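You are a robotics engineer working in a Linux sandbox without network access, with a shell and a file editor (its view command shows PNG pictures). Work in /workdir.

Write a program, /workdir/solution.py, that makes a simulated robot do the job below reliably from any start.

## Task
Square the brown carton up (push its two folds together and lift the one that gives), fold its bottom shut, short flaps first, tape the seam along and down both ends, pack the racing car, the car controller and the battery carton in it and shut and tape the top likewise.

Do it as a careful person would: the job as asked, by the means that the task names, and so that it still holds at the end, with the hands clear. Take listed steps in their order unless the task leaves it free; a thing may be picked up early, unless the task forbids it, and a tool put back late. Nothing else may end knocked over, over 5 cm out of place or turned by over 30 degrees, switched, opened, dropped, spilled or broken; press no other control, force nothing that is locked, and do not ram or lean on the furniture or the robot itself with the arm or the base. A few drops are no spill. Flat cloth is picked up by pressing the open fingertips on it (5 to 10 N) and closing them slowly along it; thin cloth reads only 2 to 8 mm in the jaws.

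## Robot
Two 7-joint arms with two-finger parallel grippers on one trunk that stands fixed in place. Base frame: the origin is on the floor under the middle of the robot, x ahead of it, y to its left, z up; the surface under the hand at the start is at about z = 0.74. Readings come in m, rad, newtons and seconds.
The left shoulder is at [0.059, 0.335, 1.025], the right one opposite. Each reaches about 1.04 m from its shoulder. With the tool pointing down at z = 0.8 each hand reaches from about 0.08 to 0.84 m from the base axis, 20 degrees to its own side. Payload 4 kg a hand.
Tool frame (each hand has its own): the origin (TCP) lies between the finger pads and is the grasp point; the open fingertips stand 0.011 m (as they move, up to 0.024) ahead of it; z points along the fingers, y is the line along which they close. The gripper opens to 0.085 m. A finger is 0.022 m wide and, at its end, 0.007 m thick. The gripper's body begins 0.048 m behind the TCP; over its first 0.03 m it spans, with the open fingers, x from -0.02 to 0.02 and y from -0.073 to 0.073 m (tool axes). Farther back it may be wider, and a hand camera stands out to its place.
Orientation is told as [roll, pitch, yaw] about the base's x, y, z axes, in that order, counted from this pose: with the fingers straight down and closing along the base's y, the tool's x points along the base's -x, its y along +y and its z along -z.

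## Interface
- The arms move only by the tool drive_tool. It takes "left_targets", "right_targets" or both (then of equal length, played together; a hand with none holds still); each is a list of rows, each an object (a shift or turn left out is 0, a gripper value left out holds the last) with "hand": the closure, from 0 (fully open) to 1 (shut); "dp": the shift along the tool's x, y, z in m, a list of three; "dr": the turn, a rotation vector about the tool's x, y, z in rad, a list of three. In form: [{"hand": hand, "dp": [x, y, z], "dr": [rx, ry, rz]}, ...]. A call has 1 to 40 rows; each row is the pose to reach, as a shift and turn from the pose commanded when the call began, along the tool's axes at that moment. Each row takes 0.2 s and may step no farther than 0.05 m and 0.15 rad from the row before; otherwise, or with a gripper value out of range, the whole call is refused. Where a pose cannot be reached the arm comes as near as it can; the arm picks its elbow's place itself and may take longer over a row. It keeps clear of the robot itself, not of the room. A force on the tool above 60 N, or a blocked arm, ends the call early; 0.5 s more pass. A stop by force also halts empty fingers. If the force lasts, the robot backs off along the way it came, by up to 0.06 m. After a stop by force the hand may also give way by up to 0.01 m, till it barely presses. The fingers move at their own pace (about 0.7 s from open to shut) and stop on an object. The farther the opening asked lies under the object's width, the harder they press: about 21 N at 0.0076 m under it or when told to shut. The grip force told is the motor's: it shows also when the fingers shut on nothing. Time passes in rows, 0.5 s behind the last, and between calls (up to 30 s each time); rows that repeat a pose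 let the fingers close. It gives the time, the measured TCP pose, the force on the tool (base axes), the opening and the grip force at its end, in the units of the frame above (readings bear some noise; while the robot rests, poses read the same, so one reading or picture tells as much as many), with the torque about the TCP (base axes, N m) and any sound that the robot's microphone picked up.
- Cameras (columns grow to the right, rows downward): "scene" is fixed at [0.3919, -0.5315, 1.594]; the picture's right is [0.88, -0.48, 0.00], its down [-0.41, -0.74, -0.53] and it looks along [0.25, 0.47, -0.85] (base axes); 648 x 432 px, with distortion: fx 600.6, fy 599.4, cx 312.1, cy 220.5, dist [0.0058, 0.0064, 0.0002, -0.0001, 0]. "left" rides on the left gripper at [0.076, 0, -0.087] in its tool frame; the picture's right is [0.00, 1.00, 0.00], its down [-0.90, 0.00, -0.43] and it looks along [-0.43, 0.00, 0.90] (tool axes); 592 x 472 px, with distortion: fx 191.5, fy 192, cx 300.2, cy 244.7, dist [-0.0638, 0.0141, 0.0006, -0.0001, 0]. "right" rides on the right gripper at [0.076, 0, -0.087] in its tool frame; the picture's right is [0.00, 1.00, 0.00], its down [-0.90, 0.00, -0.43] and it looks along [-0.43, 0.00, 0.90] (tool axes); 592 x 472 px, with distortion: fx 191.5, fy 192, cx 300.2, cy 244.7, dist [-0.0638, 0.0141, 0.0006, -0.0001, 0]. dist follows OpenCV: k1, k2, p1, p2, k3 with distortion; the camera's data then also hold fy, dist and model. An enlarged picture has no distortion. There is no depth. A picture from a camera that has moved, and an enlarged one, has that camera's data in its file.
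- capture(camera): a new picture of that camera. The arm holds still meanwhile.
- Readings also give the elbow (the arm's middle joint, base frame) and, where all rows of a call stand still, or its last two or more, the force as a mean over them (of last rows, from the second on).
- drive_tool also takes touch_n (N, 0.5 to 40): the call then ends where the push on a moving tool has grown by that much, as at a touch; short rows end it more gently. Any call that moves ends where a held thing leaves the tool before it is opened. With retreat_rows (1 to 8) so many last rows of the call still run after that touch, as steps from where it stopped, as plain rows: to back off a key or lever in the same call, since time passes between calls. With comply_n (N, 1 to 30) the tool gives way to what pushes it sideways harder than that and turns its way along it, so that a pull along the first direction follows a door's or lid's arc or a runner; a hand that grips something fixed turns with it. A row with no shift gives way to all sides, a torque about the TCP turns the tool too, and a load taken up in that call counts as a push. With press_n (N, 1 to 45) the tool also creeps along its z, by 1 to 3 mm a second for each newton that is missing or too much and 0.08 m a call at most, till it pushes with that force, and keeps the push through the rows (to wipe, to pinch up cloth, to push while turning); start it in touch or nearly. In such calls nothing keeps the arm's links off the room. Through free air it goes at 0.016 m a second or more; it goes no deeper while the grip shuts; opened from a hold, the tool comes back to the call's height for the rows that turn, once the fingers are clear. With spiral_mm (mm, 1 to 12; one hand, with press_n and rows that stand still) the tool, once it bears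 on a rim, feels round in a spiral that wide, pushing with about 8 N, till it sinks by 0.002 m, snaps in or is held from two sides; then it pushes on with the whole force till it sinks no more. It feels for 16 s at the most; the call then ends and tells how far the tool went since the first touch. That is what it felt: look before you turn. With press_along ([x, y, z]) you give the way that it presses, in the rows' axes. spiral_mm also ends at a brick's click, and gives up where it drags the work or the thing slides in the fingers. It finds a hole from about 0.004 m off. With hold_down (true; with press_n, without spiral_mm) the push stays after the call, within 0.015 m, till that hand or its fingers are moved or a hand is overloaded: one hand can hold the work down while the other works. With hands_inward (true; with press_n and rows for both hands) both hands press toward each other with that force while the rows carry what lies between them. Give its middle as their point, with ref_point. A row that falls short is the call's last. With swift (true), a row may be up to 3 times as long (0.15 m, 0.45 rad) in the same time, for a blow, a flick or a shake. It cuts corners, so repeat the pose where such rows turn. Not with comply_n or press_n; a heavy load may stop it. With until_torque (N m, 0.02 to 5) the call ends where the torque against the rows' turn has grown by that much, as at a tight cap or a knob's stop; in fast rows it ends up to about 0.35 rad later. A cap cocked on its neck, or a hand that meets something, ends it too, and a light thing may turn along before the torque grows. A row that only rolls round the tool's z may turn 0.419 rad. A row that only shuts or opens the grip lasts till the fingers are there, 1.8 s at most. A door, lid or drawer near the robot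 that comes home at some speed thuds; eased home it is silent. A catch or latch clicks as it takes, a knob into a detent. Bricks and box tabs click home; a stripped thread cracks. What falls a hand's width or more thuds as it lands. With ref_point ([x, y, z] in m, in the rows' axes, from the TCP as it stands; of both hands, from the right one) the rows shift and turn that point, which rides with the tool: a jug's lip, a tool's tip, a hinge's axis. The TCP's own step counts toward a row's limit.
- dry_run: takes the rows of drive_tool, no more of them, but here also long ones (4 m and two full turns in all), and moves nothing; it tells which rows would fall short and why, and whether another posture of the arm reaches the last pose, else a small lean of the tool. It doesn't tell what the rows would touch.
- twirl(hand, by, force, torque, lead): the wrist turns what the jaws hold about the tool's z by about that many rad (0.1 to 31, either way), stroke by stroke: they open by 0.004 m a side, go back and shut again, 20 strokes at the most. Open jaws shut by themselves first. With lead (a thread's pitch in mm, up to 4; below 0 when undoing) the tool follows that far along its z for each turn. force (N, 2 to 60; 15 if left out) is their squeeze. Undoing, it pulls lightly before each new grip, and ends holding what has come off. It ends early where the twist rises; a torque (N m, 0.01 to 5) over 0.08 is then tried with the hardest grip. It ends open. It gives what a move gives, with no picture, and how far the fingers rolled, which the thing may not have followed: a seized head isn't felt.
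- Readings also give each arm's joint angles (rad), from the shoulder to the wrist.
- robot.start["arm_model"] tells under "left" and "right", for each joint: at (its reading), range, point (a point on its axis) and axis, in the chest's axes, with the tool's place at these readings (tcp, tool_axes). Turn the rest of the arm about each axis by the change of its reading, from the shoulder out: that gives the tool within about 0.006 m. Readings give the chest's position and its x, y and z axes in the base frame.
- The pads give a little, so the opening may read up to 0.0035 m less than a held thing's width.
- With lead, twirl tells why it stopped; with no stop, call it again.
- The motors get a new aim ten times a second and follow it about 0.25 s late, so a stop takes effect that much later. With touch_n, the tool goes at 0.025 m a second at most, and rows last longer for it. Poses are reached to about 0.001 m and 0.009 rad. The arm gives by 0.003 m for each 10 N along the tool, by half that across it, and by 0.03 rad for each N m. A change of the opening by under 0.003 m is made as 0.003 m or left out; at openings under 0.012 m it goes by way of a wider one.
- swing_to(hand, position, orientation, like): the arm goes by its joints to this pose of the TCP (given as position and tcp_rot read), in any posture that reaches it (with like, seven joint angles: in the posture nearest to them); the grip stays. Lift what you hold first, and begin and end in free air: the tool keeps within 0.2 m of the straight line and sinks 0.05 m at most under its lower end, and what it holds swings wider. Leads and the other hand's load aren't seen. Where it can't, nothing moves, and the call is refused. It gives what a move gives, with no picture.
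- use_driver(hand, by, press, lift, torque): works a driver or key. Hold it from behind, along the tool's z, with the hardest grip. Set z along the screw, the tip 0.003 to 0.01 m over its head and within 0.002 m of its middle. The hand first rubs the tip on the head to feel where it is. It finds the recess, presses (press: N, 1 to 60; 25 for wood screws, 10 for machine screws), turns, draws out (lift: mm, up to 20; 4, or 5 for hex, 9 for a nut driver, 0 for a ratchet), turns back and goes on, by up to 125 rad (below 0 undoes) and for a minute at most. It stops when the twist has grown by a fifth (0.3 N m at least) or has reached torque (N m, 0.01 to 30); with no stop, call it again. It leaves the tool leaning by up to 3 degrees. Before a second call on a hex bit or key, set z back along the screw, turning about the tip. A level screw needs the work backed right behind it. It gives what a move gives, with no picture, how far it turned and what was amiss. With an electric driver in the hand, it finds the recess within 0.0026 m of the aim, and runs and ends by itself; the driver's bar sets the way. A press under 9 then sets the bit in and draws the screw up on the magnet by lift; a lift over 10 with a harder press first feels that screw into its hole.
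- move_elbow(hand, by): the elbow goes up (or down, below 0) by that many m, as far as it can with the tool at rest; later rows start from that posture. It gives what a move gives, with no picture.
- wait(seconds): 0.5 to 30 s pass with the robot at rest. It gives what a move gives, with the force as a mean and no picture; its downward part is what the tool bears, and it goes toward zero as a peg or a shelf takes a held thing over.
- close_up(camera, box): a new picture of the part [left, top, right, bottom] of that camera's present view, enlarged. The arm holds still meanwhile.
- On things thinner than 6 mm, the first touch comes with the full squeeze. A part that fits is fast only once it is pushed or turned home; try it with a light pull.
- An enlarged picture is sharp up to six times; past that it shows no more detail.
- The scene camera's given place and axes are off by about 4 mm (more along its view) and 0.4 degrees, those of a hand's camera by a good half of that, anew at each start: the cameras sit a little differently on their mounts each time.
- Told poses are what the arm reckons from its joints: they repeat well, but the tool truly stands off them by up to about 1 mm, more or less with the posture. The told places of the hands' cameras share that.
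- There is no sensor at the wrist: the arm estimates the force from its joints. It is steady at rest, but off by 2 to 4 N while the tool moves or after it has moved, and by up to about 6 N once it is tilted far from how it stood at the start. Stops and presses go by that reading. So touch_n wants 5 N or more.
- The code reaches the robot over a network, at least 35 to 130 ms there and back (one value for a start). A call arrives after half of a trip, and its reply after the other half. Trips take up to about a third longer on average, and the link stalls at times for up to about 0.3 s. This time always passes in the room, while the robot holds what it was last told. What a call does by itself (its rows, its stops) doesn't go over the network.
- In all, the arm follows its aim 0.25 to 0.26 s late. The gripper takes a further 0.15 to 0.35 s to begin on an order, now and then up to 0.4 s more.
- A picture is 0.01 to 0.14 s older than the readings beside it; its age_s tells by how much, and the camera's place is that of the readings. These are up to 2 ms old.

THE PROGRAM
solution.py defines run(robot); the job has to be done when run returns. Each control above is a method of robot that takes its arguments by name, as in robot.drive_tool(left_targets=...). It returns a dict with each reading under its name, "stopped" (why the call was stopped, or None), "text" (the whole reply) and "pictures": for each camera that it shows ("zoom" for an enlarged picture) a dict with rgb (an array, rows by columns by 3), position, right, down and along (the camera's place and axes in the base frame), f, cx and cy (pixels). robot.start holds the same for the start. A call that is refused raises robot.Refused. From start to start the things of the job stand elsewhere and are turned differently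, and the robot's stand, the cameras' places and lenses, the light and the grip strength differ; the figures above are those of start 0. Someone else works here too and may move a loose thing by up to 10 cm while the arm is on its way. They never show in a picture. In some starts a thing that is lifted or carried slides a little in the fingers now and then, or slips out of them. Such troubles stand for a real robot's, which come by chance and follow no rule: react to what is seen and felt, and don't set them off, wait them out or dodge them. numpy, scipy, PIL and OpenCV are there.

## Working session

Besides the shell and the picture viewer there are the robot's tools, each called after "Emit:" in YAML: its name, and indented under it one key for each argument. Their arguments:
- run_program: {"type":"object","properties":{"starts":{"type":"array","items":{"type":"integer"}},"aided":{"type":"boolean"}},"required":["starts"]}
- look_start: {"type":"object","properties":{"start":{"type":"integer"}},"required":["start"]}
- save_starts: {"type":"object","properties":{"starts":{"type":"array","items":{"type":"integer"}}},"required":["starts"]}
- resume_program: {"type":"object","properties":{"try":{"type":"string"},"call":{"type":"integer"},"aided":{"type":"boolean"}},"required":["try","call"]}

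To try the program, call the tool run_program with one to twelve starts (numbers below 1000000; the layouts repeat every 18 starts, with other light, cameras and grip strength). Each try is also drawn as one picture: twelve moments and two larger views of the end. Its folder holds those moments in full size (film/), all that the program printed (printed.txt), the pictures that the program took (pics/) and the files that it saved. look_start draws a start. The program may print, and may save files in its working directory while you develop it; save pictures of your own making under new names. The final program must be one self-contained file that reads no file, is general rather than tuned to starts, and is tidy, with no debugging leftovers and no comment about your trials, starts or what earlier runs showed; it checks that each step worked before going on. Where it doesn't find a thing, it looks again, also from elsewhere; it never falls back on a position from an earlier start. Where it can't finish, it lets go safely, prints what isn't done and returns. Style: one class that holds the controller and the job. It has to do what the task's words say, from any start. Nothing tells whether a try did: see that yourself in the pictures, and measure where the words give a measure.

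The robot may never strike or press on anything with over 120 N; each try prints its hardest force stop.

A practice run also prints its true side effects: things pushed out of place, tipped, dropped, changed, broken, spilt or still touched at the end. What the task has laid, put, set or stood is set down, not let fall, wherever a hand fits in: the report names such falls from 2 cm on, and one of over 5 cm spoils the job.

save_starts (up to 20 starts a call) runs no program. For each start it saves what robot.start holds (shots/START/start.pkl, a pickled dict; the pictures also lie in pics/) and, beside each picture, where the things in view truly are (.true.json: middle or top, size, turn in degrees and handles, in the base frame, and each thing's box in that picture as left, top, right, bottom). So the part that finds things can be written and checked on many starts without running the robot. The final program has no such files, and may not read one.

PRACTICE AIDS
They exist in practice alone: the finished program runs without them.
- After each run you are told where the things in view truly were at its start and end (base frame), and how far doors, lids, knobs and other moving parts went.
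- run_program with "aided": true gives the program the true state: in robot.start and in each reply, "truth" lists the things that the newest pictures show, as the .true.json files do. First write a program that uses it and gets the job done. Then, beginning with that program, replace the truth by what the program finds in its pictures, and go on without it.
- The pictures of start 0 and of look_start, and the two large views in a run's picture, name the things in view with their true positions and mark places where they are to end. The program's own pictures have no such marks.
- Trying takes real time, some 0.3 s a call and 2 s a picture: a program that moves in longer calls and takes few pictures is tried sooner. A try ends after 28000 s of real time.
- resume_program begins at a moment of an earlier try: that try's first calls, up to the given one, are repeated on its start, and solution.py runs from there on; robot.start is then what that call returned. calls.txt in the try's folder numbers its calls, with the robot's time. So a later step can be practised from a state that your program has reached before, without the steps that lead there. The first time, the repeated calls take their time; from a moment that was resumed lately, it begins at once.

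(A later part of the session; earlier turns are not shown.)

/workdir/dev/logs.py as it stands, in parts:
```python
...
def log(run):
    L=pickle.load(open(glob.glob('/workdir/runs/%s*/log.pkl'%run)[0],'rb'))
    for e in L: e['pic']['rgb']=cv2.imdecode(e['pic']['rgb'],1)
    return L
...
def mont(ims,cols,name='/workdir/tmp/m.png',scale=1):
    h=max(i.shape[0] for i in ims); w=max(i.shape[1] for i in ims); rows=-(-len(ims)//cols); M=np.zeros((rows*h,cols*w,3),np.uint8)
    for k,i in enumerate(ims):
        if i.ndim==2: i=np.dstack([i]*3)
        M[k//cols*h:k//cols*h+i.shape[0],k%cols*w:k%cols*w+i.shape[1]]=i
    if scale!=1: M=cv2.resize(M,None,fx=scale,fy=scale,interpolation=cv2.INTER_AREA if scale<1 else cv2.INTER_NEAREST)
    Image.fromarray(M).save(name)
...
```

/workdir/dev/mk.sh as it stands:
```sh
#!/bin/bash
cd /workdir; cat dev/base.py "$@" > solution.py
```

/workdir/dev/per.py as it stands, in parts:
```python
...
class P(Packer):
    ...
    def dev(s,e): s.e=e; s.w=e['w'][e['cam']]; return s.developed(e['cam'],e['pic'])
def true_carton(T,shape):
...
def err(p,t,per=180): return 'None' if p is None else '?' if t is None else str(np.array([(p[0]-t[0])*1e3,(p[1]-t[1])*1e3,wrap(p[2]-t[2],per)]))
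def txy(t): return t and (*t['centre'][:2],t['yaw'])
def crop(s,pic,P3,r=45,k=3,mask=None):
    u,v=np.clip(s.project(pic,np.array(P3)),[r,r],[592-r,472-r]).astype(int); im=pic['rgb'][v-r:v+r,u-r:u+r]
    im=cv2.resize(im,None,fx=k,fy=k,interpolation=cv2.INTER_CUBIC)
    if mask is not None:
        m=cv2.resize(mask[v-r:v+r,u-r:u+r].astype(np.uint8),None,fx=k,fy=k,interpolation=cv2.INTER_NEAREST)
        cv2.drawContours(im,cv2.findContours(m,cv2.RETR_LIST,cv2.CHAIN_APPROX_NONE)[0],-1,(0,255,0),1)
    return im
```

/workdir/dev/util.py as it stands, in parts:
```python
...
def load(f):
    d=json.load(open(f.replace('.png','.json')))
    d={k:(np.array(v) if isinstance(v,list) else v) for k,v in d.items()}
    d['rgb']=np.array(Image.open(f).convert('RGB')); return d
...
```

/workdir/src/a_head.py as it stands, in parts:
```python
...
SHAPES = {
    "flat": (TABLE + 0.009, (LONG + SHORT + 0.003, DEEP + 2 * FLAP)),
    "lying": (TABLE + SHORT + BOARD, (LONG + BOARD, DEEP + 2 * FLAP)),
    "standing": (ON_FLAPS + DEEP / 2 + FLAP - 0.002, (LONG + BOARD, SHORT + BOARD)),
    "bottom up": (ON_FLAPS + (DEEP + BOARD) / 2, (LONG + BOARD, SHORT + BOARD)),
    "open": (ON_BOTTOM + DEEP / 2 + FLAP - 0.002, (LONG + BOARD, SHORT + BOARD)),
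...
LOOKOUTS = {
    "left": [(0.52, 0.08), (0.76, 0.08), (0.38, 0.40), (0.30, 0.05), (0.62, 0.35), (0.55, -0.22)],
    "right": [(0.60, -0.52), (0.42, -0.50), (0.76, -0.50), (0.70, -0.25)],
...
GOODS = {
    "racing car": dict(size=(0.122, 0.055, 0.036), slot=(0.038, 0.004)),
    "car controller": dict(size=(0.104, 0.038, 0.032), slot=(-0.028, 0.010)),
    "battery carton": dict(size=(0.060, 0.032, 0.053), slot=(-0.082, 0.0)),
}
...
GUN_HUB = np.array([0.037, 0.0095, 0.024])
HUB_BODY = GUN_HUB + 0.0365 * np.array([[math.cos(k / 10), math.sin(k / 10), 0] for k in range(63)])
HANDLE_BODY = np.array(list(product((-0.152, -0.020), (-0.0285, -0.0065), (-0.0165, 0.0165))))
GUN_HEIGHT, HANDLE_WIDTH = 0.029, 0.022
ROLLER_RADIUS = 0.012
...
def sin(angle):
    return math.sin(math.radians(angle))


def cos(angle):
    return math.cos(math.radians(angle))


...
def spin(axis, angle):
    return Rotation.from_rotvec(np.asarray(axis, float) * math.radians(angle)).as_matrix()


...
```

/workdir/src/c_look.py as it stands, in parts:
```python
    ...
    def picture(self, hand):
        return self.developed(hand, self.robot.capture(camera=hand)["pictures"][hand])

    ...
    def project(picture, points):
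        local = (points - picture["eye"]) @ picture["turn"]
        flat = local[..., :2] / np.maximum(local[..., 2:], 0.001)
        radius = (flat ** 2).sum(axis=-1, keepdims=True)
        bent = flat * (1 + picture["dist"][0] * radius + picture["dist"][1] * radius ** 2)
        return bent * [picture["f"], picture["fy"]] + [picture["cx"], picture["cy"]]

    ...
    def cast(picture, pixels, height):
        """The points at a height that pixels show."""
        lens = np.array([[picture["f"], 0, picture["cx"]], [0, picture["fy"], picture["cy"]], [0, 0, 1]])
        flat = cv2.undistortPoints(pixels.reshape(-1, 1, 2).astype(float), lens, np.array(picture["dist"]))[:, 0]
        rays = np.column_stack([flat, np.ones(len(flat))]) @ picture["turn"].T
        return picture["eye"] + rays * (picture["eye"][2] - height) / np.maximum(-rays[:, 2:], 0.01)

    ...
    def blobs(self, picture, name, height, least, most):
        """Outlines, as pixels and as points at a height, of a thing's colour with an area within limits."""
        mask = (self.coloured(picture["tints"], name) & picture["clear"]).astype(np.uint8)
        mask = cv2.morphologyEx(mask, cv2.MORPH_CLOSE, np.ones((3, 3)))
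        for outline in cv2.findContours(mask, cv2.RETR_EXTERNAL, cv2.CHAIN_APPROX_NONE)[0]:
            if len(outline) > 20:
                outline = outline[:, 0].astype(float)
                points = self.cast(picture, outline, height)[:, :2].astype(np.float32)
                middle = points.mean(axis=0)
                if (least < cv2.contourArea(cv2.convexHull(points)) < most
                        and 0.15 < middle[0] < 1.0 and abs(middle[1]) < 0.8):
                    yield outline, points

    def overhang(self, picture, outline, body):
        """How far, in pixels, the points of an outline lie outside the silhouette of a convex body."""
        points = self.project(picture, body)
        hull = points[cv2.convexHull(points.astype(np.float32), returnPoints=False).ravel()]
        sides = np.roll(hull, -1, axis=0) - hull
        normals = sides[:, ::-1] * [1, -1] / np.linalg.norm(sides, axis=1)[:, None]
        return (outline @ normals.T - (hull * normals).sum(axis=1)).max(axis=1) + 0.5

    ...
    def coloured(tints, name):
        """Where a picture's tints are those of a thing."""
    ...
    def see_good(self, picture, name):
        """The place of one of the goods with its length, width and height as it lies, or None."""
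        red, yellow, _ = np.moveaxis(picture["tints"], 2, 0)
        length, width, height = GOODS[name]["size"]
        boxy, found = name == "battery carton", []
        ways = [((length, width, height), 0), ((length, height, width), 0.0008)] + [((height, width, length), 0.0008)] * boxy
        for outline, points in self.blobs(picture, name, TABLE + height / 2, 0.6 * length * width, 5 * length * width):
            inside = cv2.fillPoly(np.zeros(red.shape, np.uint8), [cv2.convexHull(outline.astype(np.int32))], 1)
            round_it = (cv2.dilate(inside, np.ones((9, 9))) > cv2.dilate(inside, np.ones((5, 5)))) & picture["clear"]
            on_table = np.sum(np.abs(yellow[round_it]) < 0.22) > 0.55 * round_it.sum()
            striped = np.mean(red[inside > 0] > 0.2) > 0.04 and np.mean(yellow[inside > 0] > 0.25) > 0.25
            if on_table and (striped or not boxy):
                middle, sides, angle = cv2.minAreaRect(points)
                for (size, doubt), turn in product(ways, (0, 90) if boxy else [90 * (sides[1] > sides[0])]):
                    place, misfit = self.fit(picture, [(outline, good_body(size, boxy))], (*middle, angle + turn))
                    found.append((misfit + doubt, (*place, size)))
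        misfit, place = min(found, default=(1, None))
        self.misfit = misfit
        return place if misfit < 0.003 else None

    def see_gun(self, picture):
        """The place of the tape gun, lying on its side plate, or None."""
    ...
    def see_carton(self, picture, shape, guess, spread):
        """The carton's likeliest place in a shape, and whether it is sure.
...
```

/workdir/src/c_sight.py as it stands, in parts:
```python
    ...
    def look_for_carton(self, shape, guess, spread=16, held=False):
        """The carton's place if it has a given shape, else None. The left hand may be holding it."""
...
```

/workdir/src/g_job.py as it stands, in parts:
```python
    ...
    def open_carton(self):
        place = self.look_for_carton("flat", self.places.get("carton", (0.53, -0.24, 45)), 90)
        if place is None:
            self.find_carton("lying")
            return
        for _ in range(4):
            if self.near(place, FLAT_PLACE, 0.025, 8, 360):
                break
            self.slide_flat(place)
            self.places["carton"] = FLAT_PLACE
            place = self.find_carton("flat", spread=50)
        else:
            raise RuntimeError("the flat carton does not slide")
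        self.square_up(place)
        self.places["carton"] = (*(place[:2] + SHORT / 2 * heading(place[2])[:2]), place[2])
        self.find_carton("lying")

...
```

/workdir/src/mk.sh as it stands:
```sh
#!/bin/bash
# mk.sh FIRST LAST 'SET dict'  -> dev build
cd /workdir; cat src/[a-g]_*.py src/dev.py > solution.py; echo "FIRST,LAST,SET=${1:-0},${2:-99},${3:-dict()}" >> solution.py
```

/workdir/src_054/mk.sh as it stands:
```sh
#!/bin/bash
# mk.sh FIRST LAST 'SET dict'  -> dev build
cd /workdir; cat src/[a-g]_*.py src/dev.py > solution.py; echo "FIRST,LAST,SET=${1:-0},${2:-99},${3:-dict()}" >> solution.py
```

View /workdir/tmp/m.png

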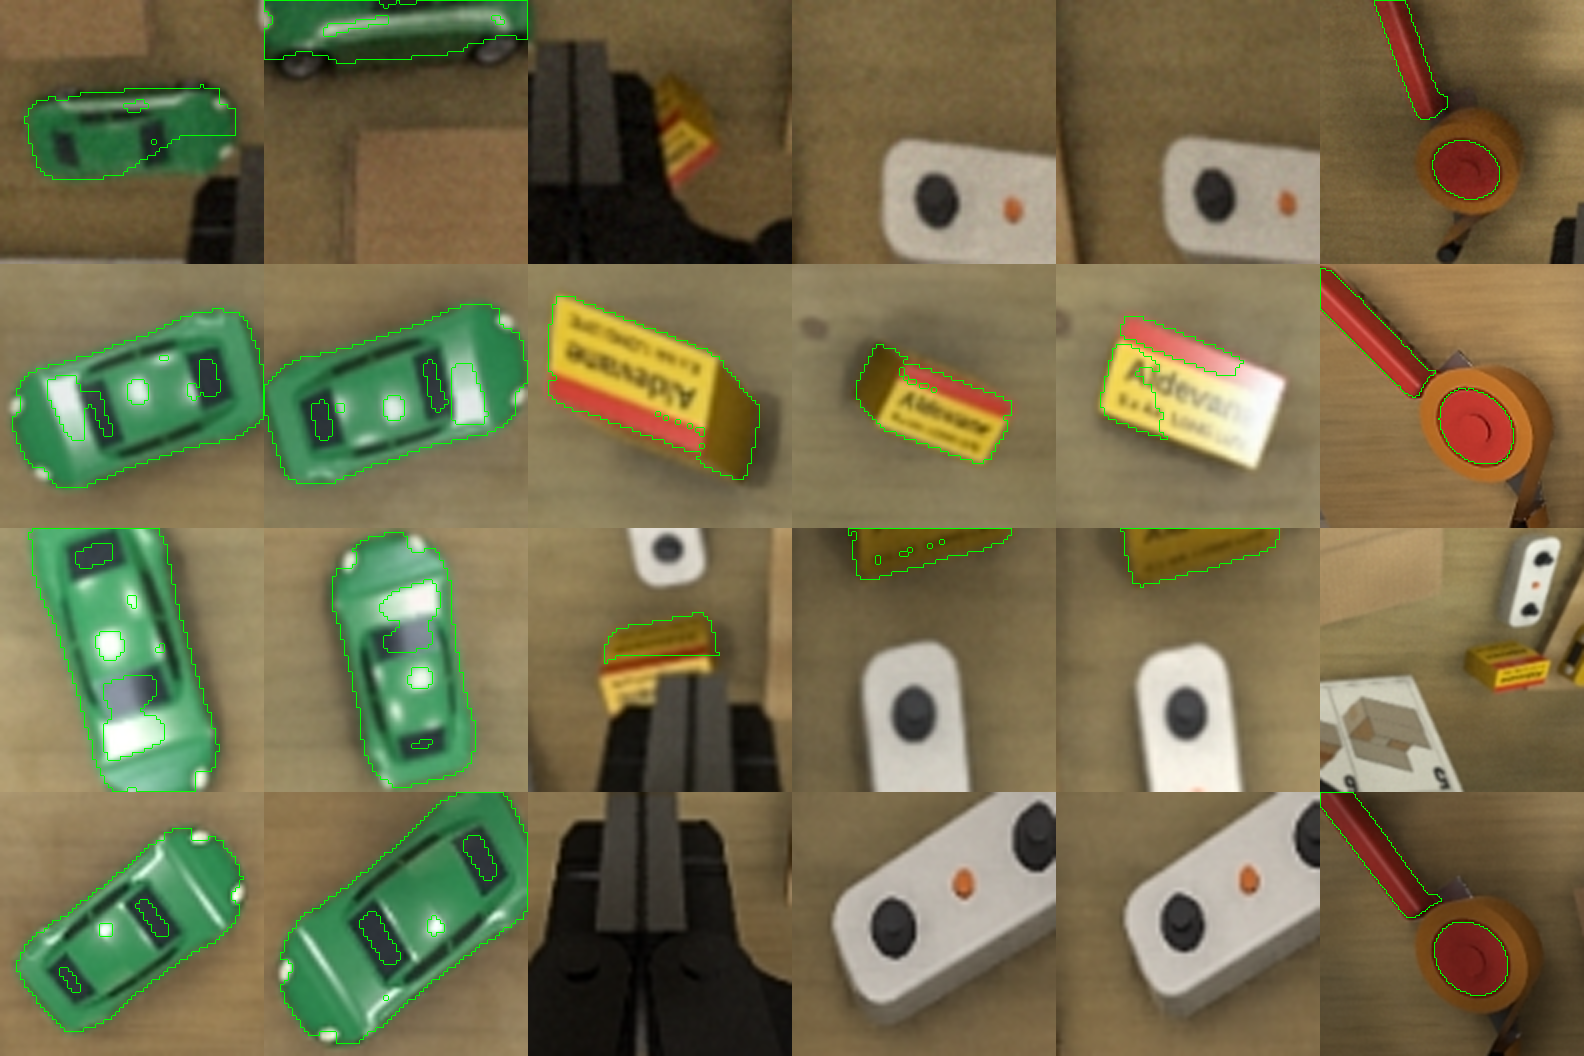

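```bash
cd /workdir && python3 - <<'EOF'
def sub(f,a,b):
    t=open('src/'+f).read(); assert t.count(a)>=1,(f,a); open('src/'+f,'w').write(t.replace(a,b,1))
sub('c_look.py','''        """Outlines, as pixels and as points at a height, of a thing's colour with an area within limits."""
        mask = (self.coloured(picture["tints"], name) & picture["clear"]).astype(np.uint8)
        mask = cv2.morphologyEx(mask, cv2.MORPH_CLOSE, np.ones((3, 3)))
        for outline in cv2.findContours(mask, cv2.RETR_EXTERNAL, cv2.CHAIN_APPROX_NONE)[0]:
            if len(outline) > 20:
''','''        """Outlines, as pixels and as points at a height, of a thing's colour with an area within limits.

        The glossy battery carton is also tried together with the glare next to it.
        """
        masks, outlines = [self.coloured(picture["tints"], name)], []
        if name == "battery carton":
            masks.append(masks[0] | (picture["rgb"].max(axis=2) > 235))
        for mask in masks:
            mask = cv2.morphologyEx((mask & picture["clear"]).astype(np.uint8), cv2.MORPH_CLOSE, np.ones((3, 3)))
            outlines += cv2.findContours(mask, cv2.RETR_EXTERNAL, cv2.CHAIN_APPROX_NONE)[0]
        for outline in outlines:
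            if len(outline) > 20:
''')
sub('c_look.py','np.mean(yellow[inside > 0] > 0.25) > 0.25','np.mean(yellow[inside > 0] > 0.25) > 0.12')
sub('a_head.py','[(0.52, 0.08), (0.76, 0.08), (0.38, 0.40), (0.30, 0.05), (0.62, 0.35), (0.55, -0.22)]','[(0.76, 0.08), (0.52, 0.08), (0.38, 0.40), (0.30, 0.05), (0.62, 0.35), (0.55, -0.22)]')
sub('g_job.py','''        place = self.look_for_carton("flat", self.places.get("carton", (0.53, -0.24, 45)), 90)
''','''        place = self.look_for_carton("flat", self.places.setdefault("carton", (0.53, -0.24, 45)), 90)
''')
EOF
cat > tmp/t5.py <<'EOF'
import sys; sys.path.insert(0,'/workdir/dev')
from per import *
ims=[]
for st in (0,2,3,13):
    L=log('057_start%d'%st); s=P(L)
    for i in (1,3):
        pic=s.dev(L[i]); t=L[i]['truth'].get('red tape gun'); p=s.see_gun(pic); print(st,i,err(p,txy(t)),'%.1f'%(s.misfit*1e3))
        if t:
            c=np.array(t['centre']); G=spin(Z,t['yaw']); u,v=np.meshgrid(np.arange(-.17,.17,.001),np.arange(.08,-.08,-.001))
            uv=s.project(pic,c+u[...,None]*G[:,0]+v[...,None]*G[:,1]).astype(np.float32); im=cv2.remap(pic['rgb'],uv,None,cv2.INTER_LINEAR)
            m=cv2.remap(s.coloured(pic['tints'],'gun').astype(np.uint8),uv,None,cv2.INTER_NEAREST); im=cv2.resize(im,None,fx=2,fy=2); m=cv2.resize(m,None,fx=2,fy=2,interpolation=0)
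            cv2.drawContours(im,cv2.findContours(m,cv2.RETR_LIST,cv2.CHAIN_APPROX_NONE)[0],-1,(0,255,0),1)
            for B in (HUB_BODY,HANDLE_BODY):
                q=s.cast(pic,s.project(pic,c+B@G.T),c[2]); q=((q-c)@G)[:,:2]*[2000,-2000]+[340,160]; cv2.polylines(im,[cv2.convexHull(q.astype(np.int32))],True,(0,255,255),1)
            ims.append(im)
    for i,e in enumerate(L):
        if e['tag']=='battery carton' and i>3:
            p=s.see_good(s.dev(e),'battery carton'); print('  bat',i,err(p,txy(e['truth'].get('battery carton'))),'%.1f'%(s.misfit*1e3),p and p[3])
mont(ims,2)
EOF
python3 tmp/t5.py
```

```text
0 1 [-1.5  0.4 -0.2] 2.7
0 3 None 6.6
2 1 None 3.3
2 3 None 3.5
  bat 4 [ 1.6 -0.2  0.2] 1.1 (0.06, 0.032, 0.053)
  bat 5 None 8.5 None
  bat 6 [ 0.3  1.7 -0.2] 1.4 (0.06, 0.032, 0.053)
  bat 7 None 4.6 None
3 1 None 4.3
3 3 None 3.7
  bat 4 None 8.7 None
  bat 5 [ 1.6 -1.1  0.6] 1.6 (0.06, 0.032, 0.053)
  bat 17 [-0.2 -0.6  0.1] 1.5 (0.06, 0.032, 0.053)
13 1 None 3.1
13 3 [-1.7 -0.9 -0.6] 2.9
  bat 4 None 11.0 None
  bat 5 [ 2.2 -0.3 -1.2] 1.7 (0.06, 0.032, 0.053)
  bat 6 [2.4 0.4 0.2] 0.9 (0.06, 0.032, 0.053)
  bat 11 [ 3.  -0.1 -0.2] 0.9 (0.06, 0.032, 0.053)
  bat 13 [ 2.2 -0.2  0. ] 1.6 (0.06, 0.032, 0.053)
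```

View /workdir/tmp/m.png

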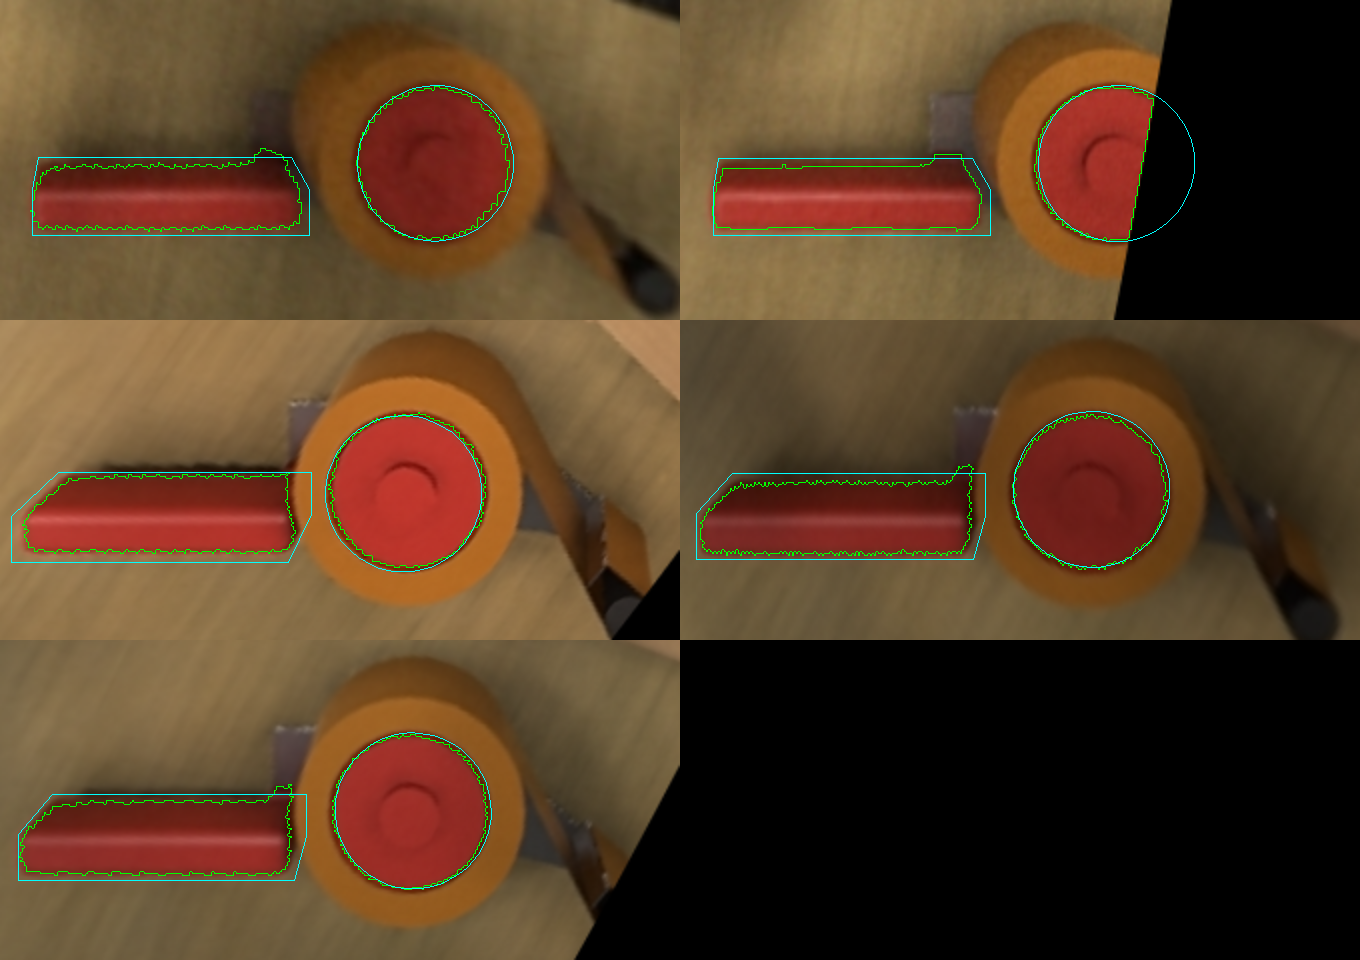

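```bash
cd /workdir && python3 - <<'EOF'
def sub(f,a,b):
    t=open('src/'+f).read(); assert t.count(a)>=1,(f,a); open('src/'+f,'w').write(t.replace(a,b,1))
t=open('src/a_head.py').read()
import re
a=t.index('HUB_BODY ='); b=t.index('GUN_HEIGHT, HANDLE')
t=t[:a]+'''CIRCLE = [(math.cos(k / 10), math.sin(k / 10)) for k in range(63)]
HUB_BODY = GUN_HUB + [(0.0365 * a, 0.0365 * b, 0) for a, b in CIRCLE]
HANDLE_BODY = np.array([(x, 0.011 * a - 0.0175, 0.0165 * b) for a, b in CIRCLE[::4] for x in (-0.150, -0.024)])
'''+t[b:]
open('src/a_head.py','w').write(t)
EOF
python3 tmp/t5.py | grep -v bat
cat > tmp/t6.py <<'EOF'
import sys; sys.path.insert(0,'/workdir/dev')
from per import *
ims=[]
L=log('057_start2'); s=P(L)
for i in (4,5,6,7,8):
    pic=s.dev(L[i]); t=L[i]['truth']['battery carton']; m=np.zeros((472,592),np.uint8)
    for o,_ in s.blobs(pic,'battery carton',0.766,0.0005,0.02): cv2.fillPoly(m,[o.astype(np.int32)],1)
    ims.append(crop(s,pic,t['centre'],*((33,8) if i<8 else (88,3)),mask=m))
mont(ims,3)
EOF
python3 tmp/t6.py
```

```text
0 1 [-1.5 -0.1  0.4] 2.1
0 3 None 5.7
2 1 ? 2.6
2 3 [0.7 1.9 0.5] 2.6
3 1 ? 2.8
3 3 ? 2.9
13 1 [-0.8 -1.4  0.1] 2.4
13 3 [-1.3 -1.4  0.3] 2.5
```

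View /workdir/tmp/m.png

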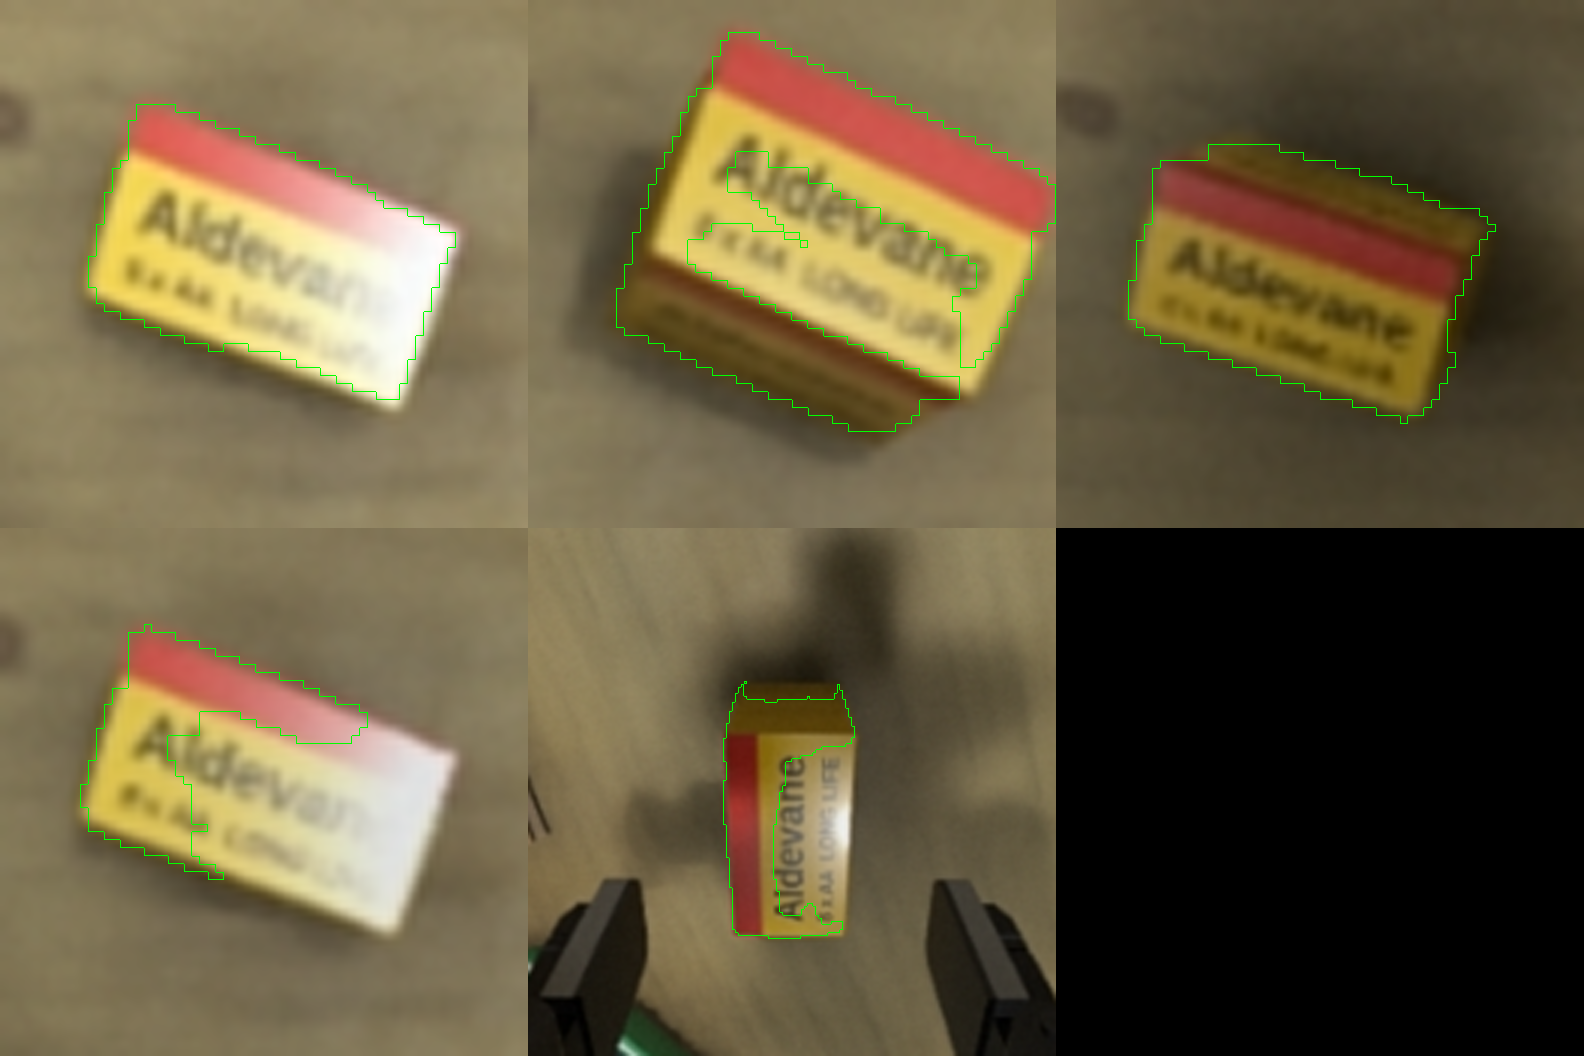

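```bash
cd /workdir && python3 - <<'EOF'
def sub(f,a,b):
    t=open('src/'+f).read(); assert t.count(a)>=1,(f,a); open('src/'+f,'w').write(t.replace(a,b,1))
t=open('src/c_look.py').read()
a=t.index('        masks, outlines = '); b=t.index('    def overhang')
t=t[:a]+'''        masks, outlines = [self.coloured(picture["tints"], name)], []
        if name == "battery carton":
            grey = cv2.cvtColor(picture["rgb"], cv2.COLOR_RGB2GRAY)
            masks.append(masks[0] | (grey > 1.35 * cv2.medianBlur(grey, 75)))
        for mask in masks:
            mask = cv2.morphologyEx((mask & picture["clear"]).astype(np.uint8), cv2.MORPH_CLOSE, np.ones((3, 3)))
            outlines += cv2.findContours(mask, cv2.RETR_EXTERNAL, cv2.CHAIN_APPROX_NONE)[0]
        for hull in (cv2.convexHull(outline)[:, 0] for outline in outlines if len(outline) > 20):
            outline = np.vstack([np.linspace(corner, after, round(math.dist(corner, after)), endpoint=False)
                                 for corner, after in zip(hull, np.roll(hull, -1, axis=0))])
            points = self.cast(picture, outline, height)[:, :2].astype(np.float32)
            middle = points.mean(axis=0)
            if least < cv2.contourArea(points) < most and 0.15 < middle[0] < 1.0 and abs(middle[1]) < 0.8:
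                yield outline, points

'''+t[b:]
t=t.replace('"""Outlines, as pixels and','"""Convex outlines, as pixels and').replace('[cv2.convexHull(outline.astype(np.int32))], 1)','[outline.astype(np.int32)], 1)')
t=t.replace('''        self.misfit = misfit
        return place if misfit < 0.003 else None

    def lies_at''','''        self.misfit = misfit
        return place if misfit < 0.0035 else None

    def lies_at''')
open('src/c_look.py','w').write(t)
EOF
cat > dev/all_see.py <<'EOF'
"""re-run perception on logged pictures: all_see.py run [tagfilter]"""
import sys,re; sys.path.insert(0,'/workdir/dev')
from per import *
for d in sorted(glob.glob('/workdir/runs/%s*'%sys.argv[1])):
    L=log(d.split('/')[-1]+'/../'+d.split('/')[-1]) if 0 else pickle.load(open(d+'/log.pkl','rb'))
    for e in L: e['pic']['rgb']=cv2.imdecode(e['pic']['rgb'],1)
    s=P(L); print(d)
    for i,e in enumerate(L):
        tags=[e['tag']] if i>3 else list(GOODS) if e['cam']=='left' else ['gun']
        for n in tags:
            if e['cam']=='scene' or not re.search(sys.argv[2] if len(sys.argv)>2 else '',n): continue
            T=e['truth']
            if n in GOODS:
                p=s.see_good(s.dev(e),n); print(' ',i,n[:7],err(p,txy(T.get(n))),'%.1f'%(s.misfit*1e3),'' if not p or p[3]==GOODS[n]['size'] else p[3],end=';')
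            elif n=='gun':
                p=s.see_gun(s.dev(e)); print(' ',i,n,err(p,txy(T.get('red tape gun'))),'%.1f'%(s.misfit*1e3),end=';')
            elif n in SHAPES and 'guess' in e:
                p,ok=s.see_carton(s.dev(e),n,*e['guess']); print(' ',i,n,ok,err(p,true_carton(T,n),360 if n=='flat' else 180),s.support,end=';')
    print()
EOF
python3 dev/all_see.py 057 'car|gun'
```

```text
/workdir/runs/057_start0
  0 racing  None 3.5 ;  0 car con [ 2.2 -1.   0.6] 0.8 ;  0 battery None 8.5 ;  1 gun [-1.6  0.   0.3] 3.2;  2 racing  None 1000.0 ;  2 car con [ 2.1 -0.8  0.5] 1.2 ;  2 battery None 11.1 ;  3 gun None 6.5;  4 racing  None 1000.0 ;  5 racing  [ 1.4 -3.1 -0.2] 0.8 ;  6 racing  None 1000.0 ;  7 racing  None 1000.0 ;  8 racing  [ 1.3 -5.7  1. ] 2.6 ;  9 racing  None 17.4 ;  11 racing  None 1000.0 ;  12 racing  [ 1.  -3.7 -0.1] 0.7 ;  13 racing  None 1000.0 ;  14 racing  None 1000.0 ;  15 racing  [ 1.6 -5.7  0.5] 2.8 ;  16 racing  None 16.5 ;  18 racing  None 1000.0 ;  19 racing  [ 1.4 -3.  -0.3] 1.1 ;  20 racing  None 1000.0 ;  21 racing  None 1000.0 ;  22 racing  [ 1.7 -5.9  1. ] 2.7 ;  23 racing  None 17.5 ;
/workdir/runs/057_start13
  0 racing  [ 2.2 -1.8  0.1] 1.2 ;  0 car con [3. 0. 0.] 0.7 ;  0 battery None 22.5 ;  1 gun [-0.9 -1.5 -0. ] 3.4;  2 racing  [ 1.9 -1.6 -0.4] 1.2 ;  2 car con [ 1.9 -0.1  0.3] 2.4 ;  2 battery None 10.4 ;  3 gun [-1.3 -1.3  0.2] 3.2;  4 battery None 11.1 ;  5 battery [ 2.3 -0.4 -2.6] 2.3 ;  6 battery [ 2.3  0.  -0.5] 1.3 ;  7 racing  [ 2.1 -2.5 -0.1] 1.3 ;  9 car con [ 0.7 -1.6  0.4] 1.1 ;  11 battery [ 3.  -0.4 -1.1] 1.5 ;  13 battery [ 2.2 -0.1 -0.5] 2.1 ;
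/workdir/runs/057_start2
  0 racing  [ 1.2  2.  -0.2] 1.3 ;  0 car con [ 4.9 -2.2  0.1] 1.0 ;  0 battery [-1.4 -0.9 -0.7] 1.0 ;  1 gun ? 3.2;  2 racing  [ 1.   1.9 -0.4] 1.4 ;  2 car con [ 4.1 -2.3  0. ] 1.6 ;  2 battery [-2.5 -1.7 -0.7] 1.0 ;  3 gun [0.8 1.9 0.6] 2.9;  4 battery [ 1.1 -0.4 -0.7] 1.3 ;  5 battery [ 1.8 -1.9 -0.3] 0.9 ;  6 battery [ 0.3  1.1 -0.1] 2.0 ;  7 battery [1.2 0.1 0. ] 1.4 ;  9 racing  [ 1.4  1.4 -0.3] 1.3 ;  11 car con [ 1.3 -0.6 -0.2] 1.6 ;
/workdir/runs/057_start3
  0 racing  [-1.7 -2.6  0.1] 1.5 ;  0 car con [ 3.1 -1.7  1. ] 1.2 ;  0 battery None 6.5 ;  1 gun None 3.9;  2 racing  [-2.4 -2.7 -0.1] 1.5 ;  2 car con [ 3.1 -1.6  0.4] 1.2 ;  2 battery None 8.8 ;  3 gun ? 3.3;  4 battery None 8.9 ;  5 battery [ 1.7 -1.3 -0.1] 2.2 ;  6 racing  [-3.9 -2.6 -0.5] 1.8 ;  9 racing  [-3.7  1.2 -0.3] 0.8 ;  10 racing  [-4.  -0.1 -0.2] 1.7 ;  12 car con [ 0.3 -1.4 -0. ] 1.6 ;  15 car con [ 0.9 -2.  -0.2] 1.7 ;  17 battery [-0.1 -0.6 -0.3] 2.1 ;
```

```bash
cd /workdir && sed -i 's/return place if misfit < 0.0035 else None/return place if misfit < 0.0045 else None/; s/\.max(axis=1) + 0\.5$/.max(axis=1)/' src/c_look.py && python3 dev/all_see.py 057 'car|gun' | cut -c1-420 && src/mk.sh 0 99
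```

```text
/workdir/runs/057_start0
  0 racing  None 4.2 ;  0 car con [ 2.2 -1.   0.5] 0.7 ;  0 battery None 8.3 ;  1 gun [-1.4  0.3  0.3] 2.9;  2 racing  None 1000.0 ;  2 car con [ 1.9 -0.9  0.4] 1.6 ;  2 battery None 11.5 ;  3 gun None 6.3;  4 racing  None 1000.0 ;  5 racing  [ 1.3 -3.1  0.1] 1.7 ;  6 racing  None 1000.0 ;  7 racing  None 1000.0 ;  8 racing  None 3.8 ;  9 racing  None 17.9 ;  11 racing  None 1000.0 ;  12 racing  [ 0.9 -3.3  0.1] 1.6 
/workdir/runs/057_start13
  0 racing  [ 2.1 -1.5  0.2] 1.1 ;  0 car con [ 1.5  0.  -0.1] 1.4 (0.104, 0.032, 0.038);  0 battery None 22.1 ;  1 gun [-0.7 -1.3 -0. ] 3.3;  2 racing  [ 1.6 -1.3 -0.2] 1.1 ;  2 car con [ 0.6 -0.1 -0.8] 2.9 (0.104, 0.032, 0.038);  2 battery None 11.0 ;  3 gun [-1.4 -1.3  0.2] 3.2;  4 battery None 10.5 ;  5 battery [ 2.1 -0.5 -1.6] 1.3 ;  6 battery [2.1 0.  0.2] 0.6 ;  7 racing  [ 2.  -2.2 -0.1] 1.1 ;  9 car con [ 0.
/workdir/runs/057_start2
  0 racing  [ 1.4  1.7 -0.2] 1.2 ;  0 car con [ 4.2 -1.9  0.3] 1.3 (0.104, 0.032, 0.038);  0 battery [-1.1 -0.8 -1.5] 1.2 ;  1 gun ? 3.0;  2 racing  [ 1.   1.7 -0.3] 1.3 ;  2 car con [ 3.4 -2.5 -0.1] 1.8 (0.104, 0.032, 0.038);  2 battery [-2.4 -1.6 -1.9] 0.9 ;  3 gun [0.7 2.  0.6] 2.8;  4 battery [ 1.  -0.4 -0.5] 0.7 ;  5 battery [ 1.6 -1.9 -0.4] 0.6 ;  6 battery [0.3 1.1 0.2] 1.2 ;  7 battery [1.  0.2 0.1] 0.8 ;  9 
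/workdir/runs/057_start3
  0 racing  [-1.3 -2.4  0.1] 1.1 ;  0 car con [ 3.2 -1.6  0.7] 0.4 ;  0 battery None 6.7 ;  1 gun ? 3.7;  2 racing  [-2.1 -2.6 -0.1] 1.3 ;  2 car con [ 2.9 -1.7  0.2] 0.8 ;  2 battery None 9.1 ;  3 gun ? 3.6;  4 battery None 9.1 ;  5 battery [ 1.5 -1.2  0.1] 1.2 ;  6 racing  [-3.9 -2.6 -0.4] 1.5 ;  9 racing  [-3.6  1.3 -0.3] 1.5 ;  10 racing  [-3.9 -0.1 -0.3] 1.4 ;  12 car con [ 0.  -1.5 -0. ] 0.8 ;  15 car con [ 0.6
```

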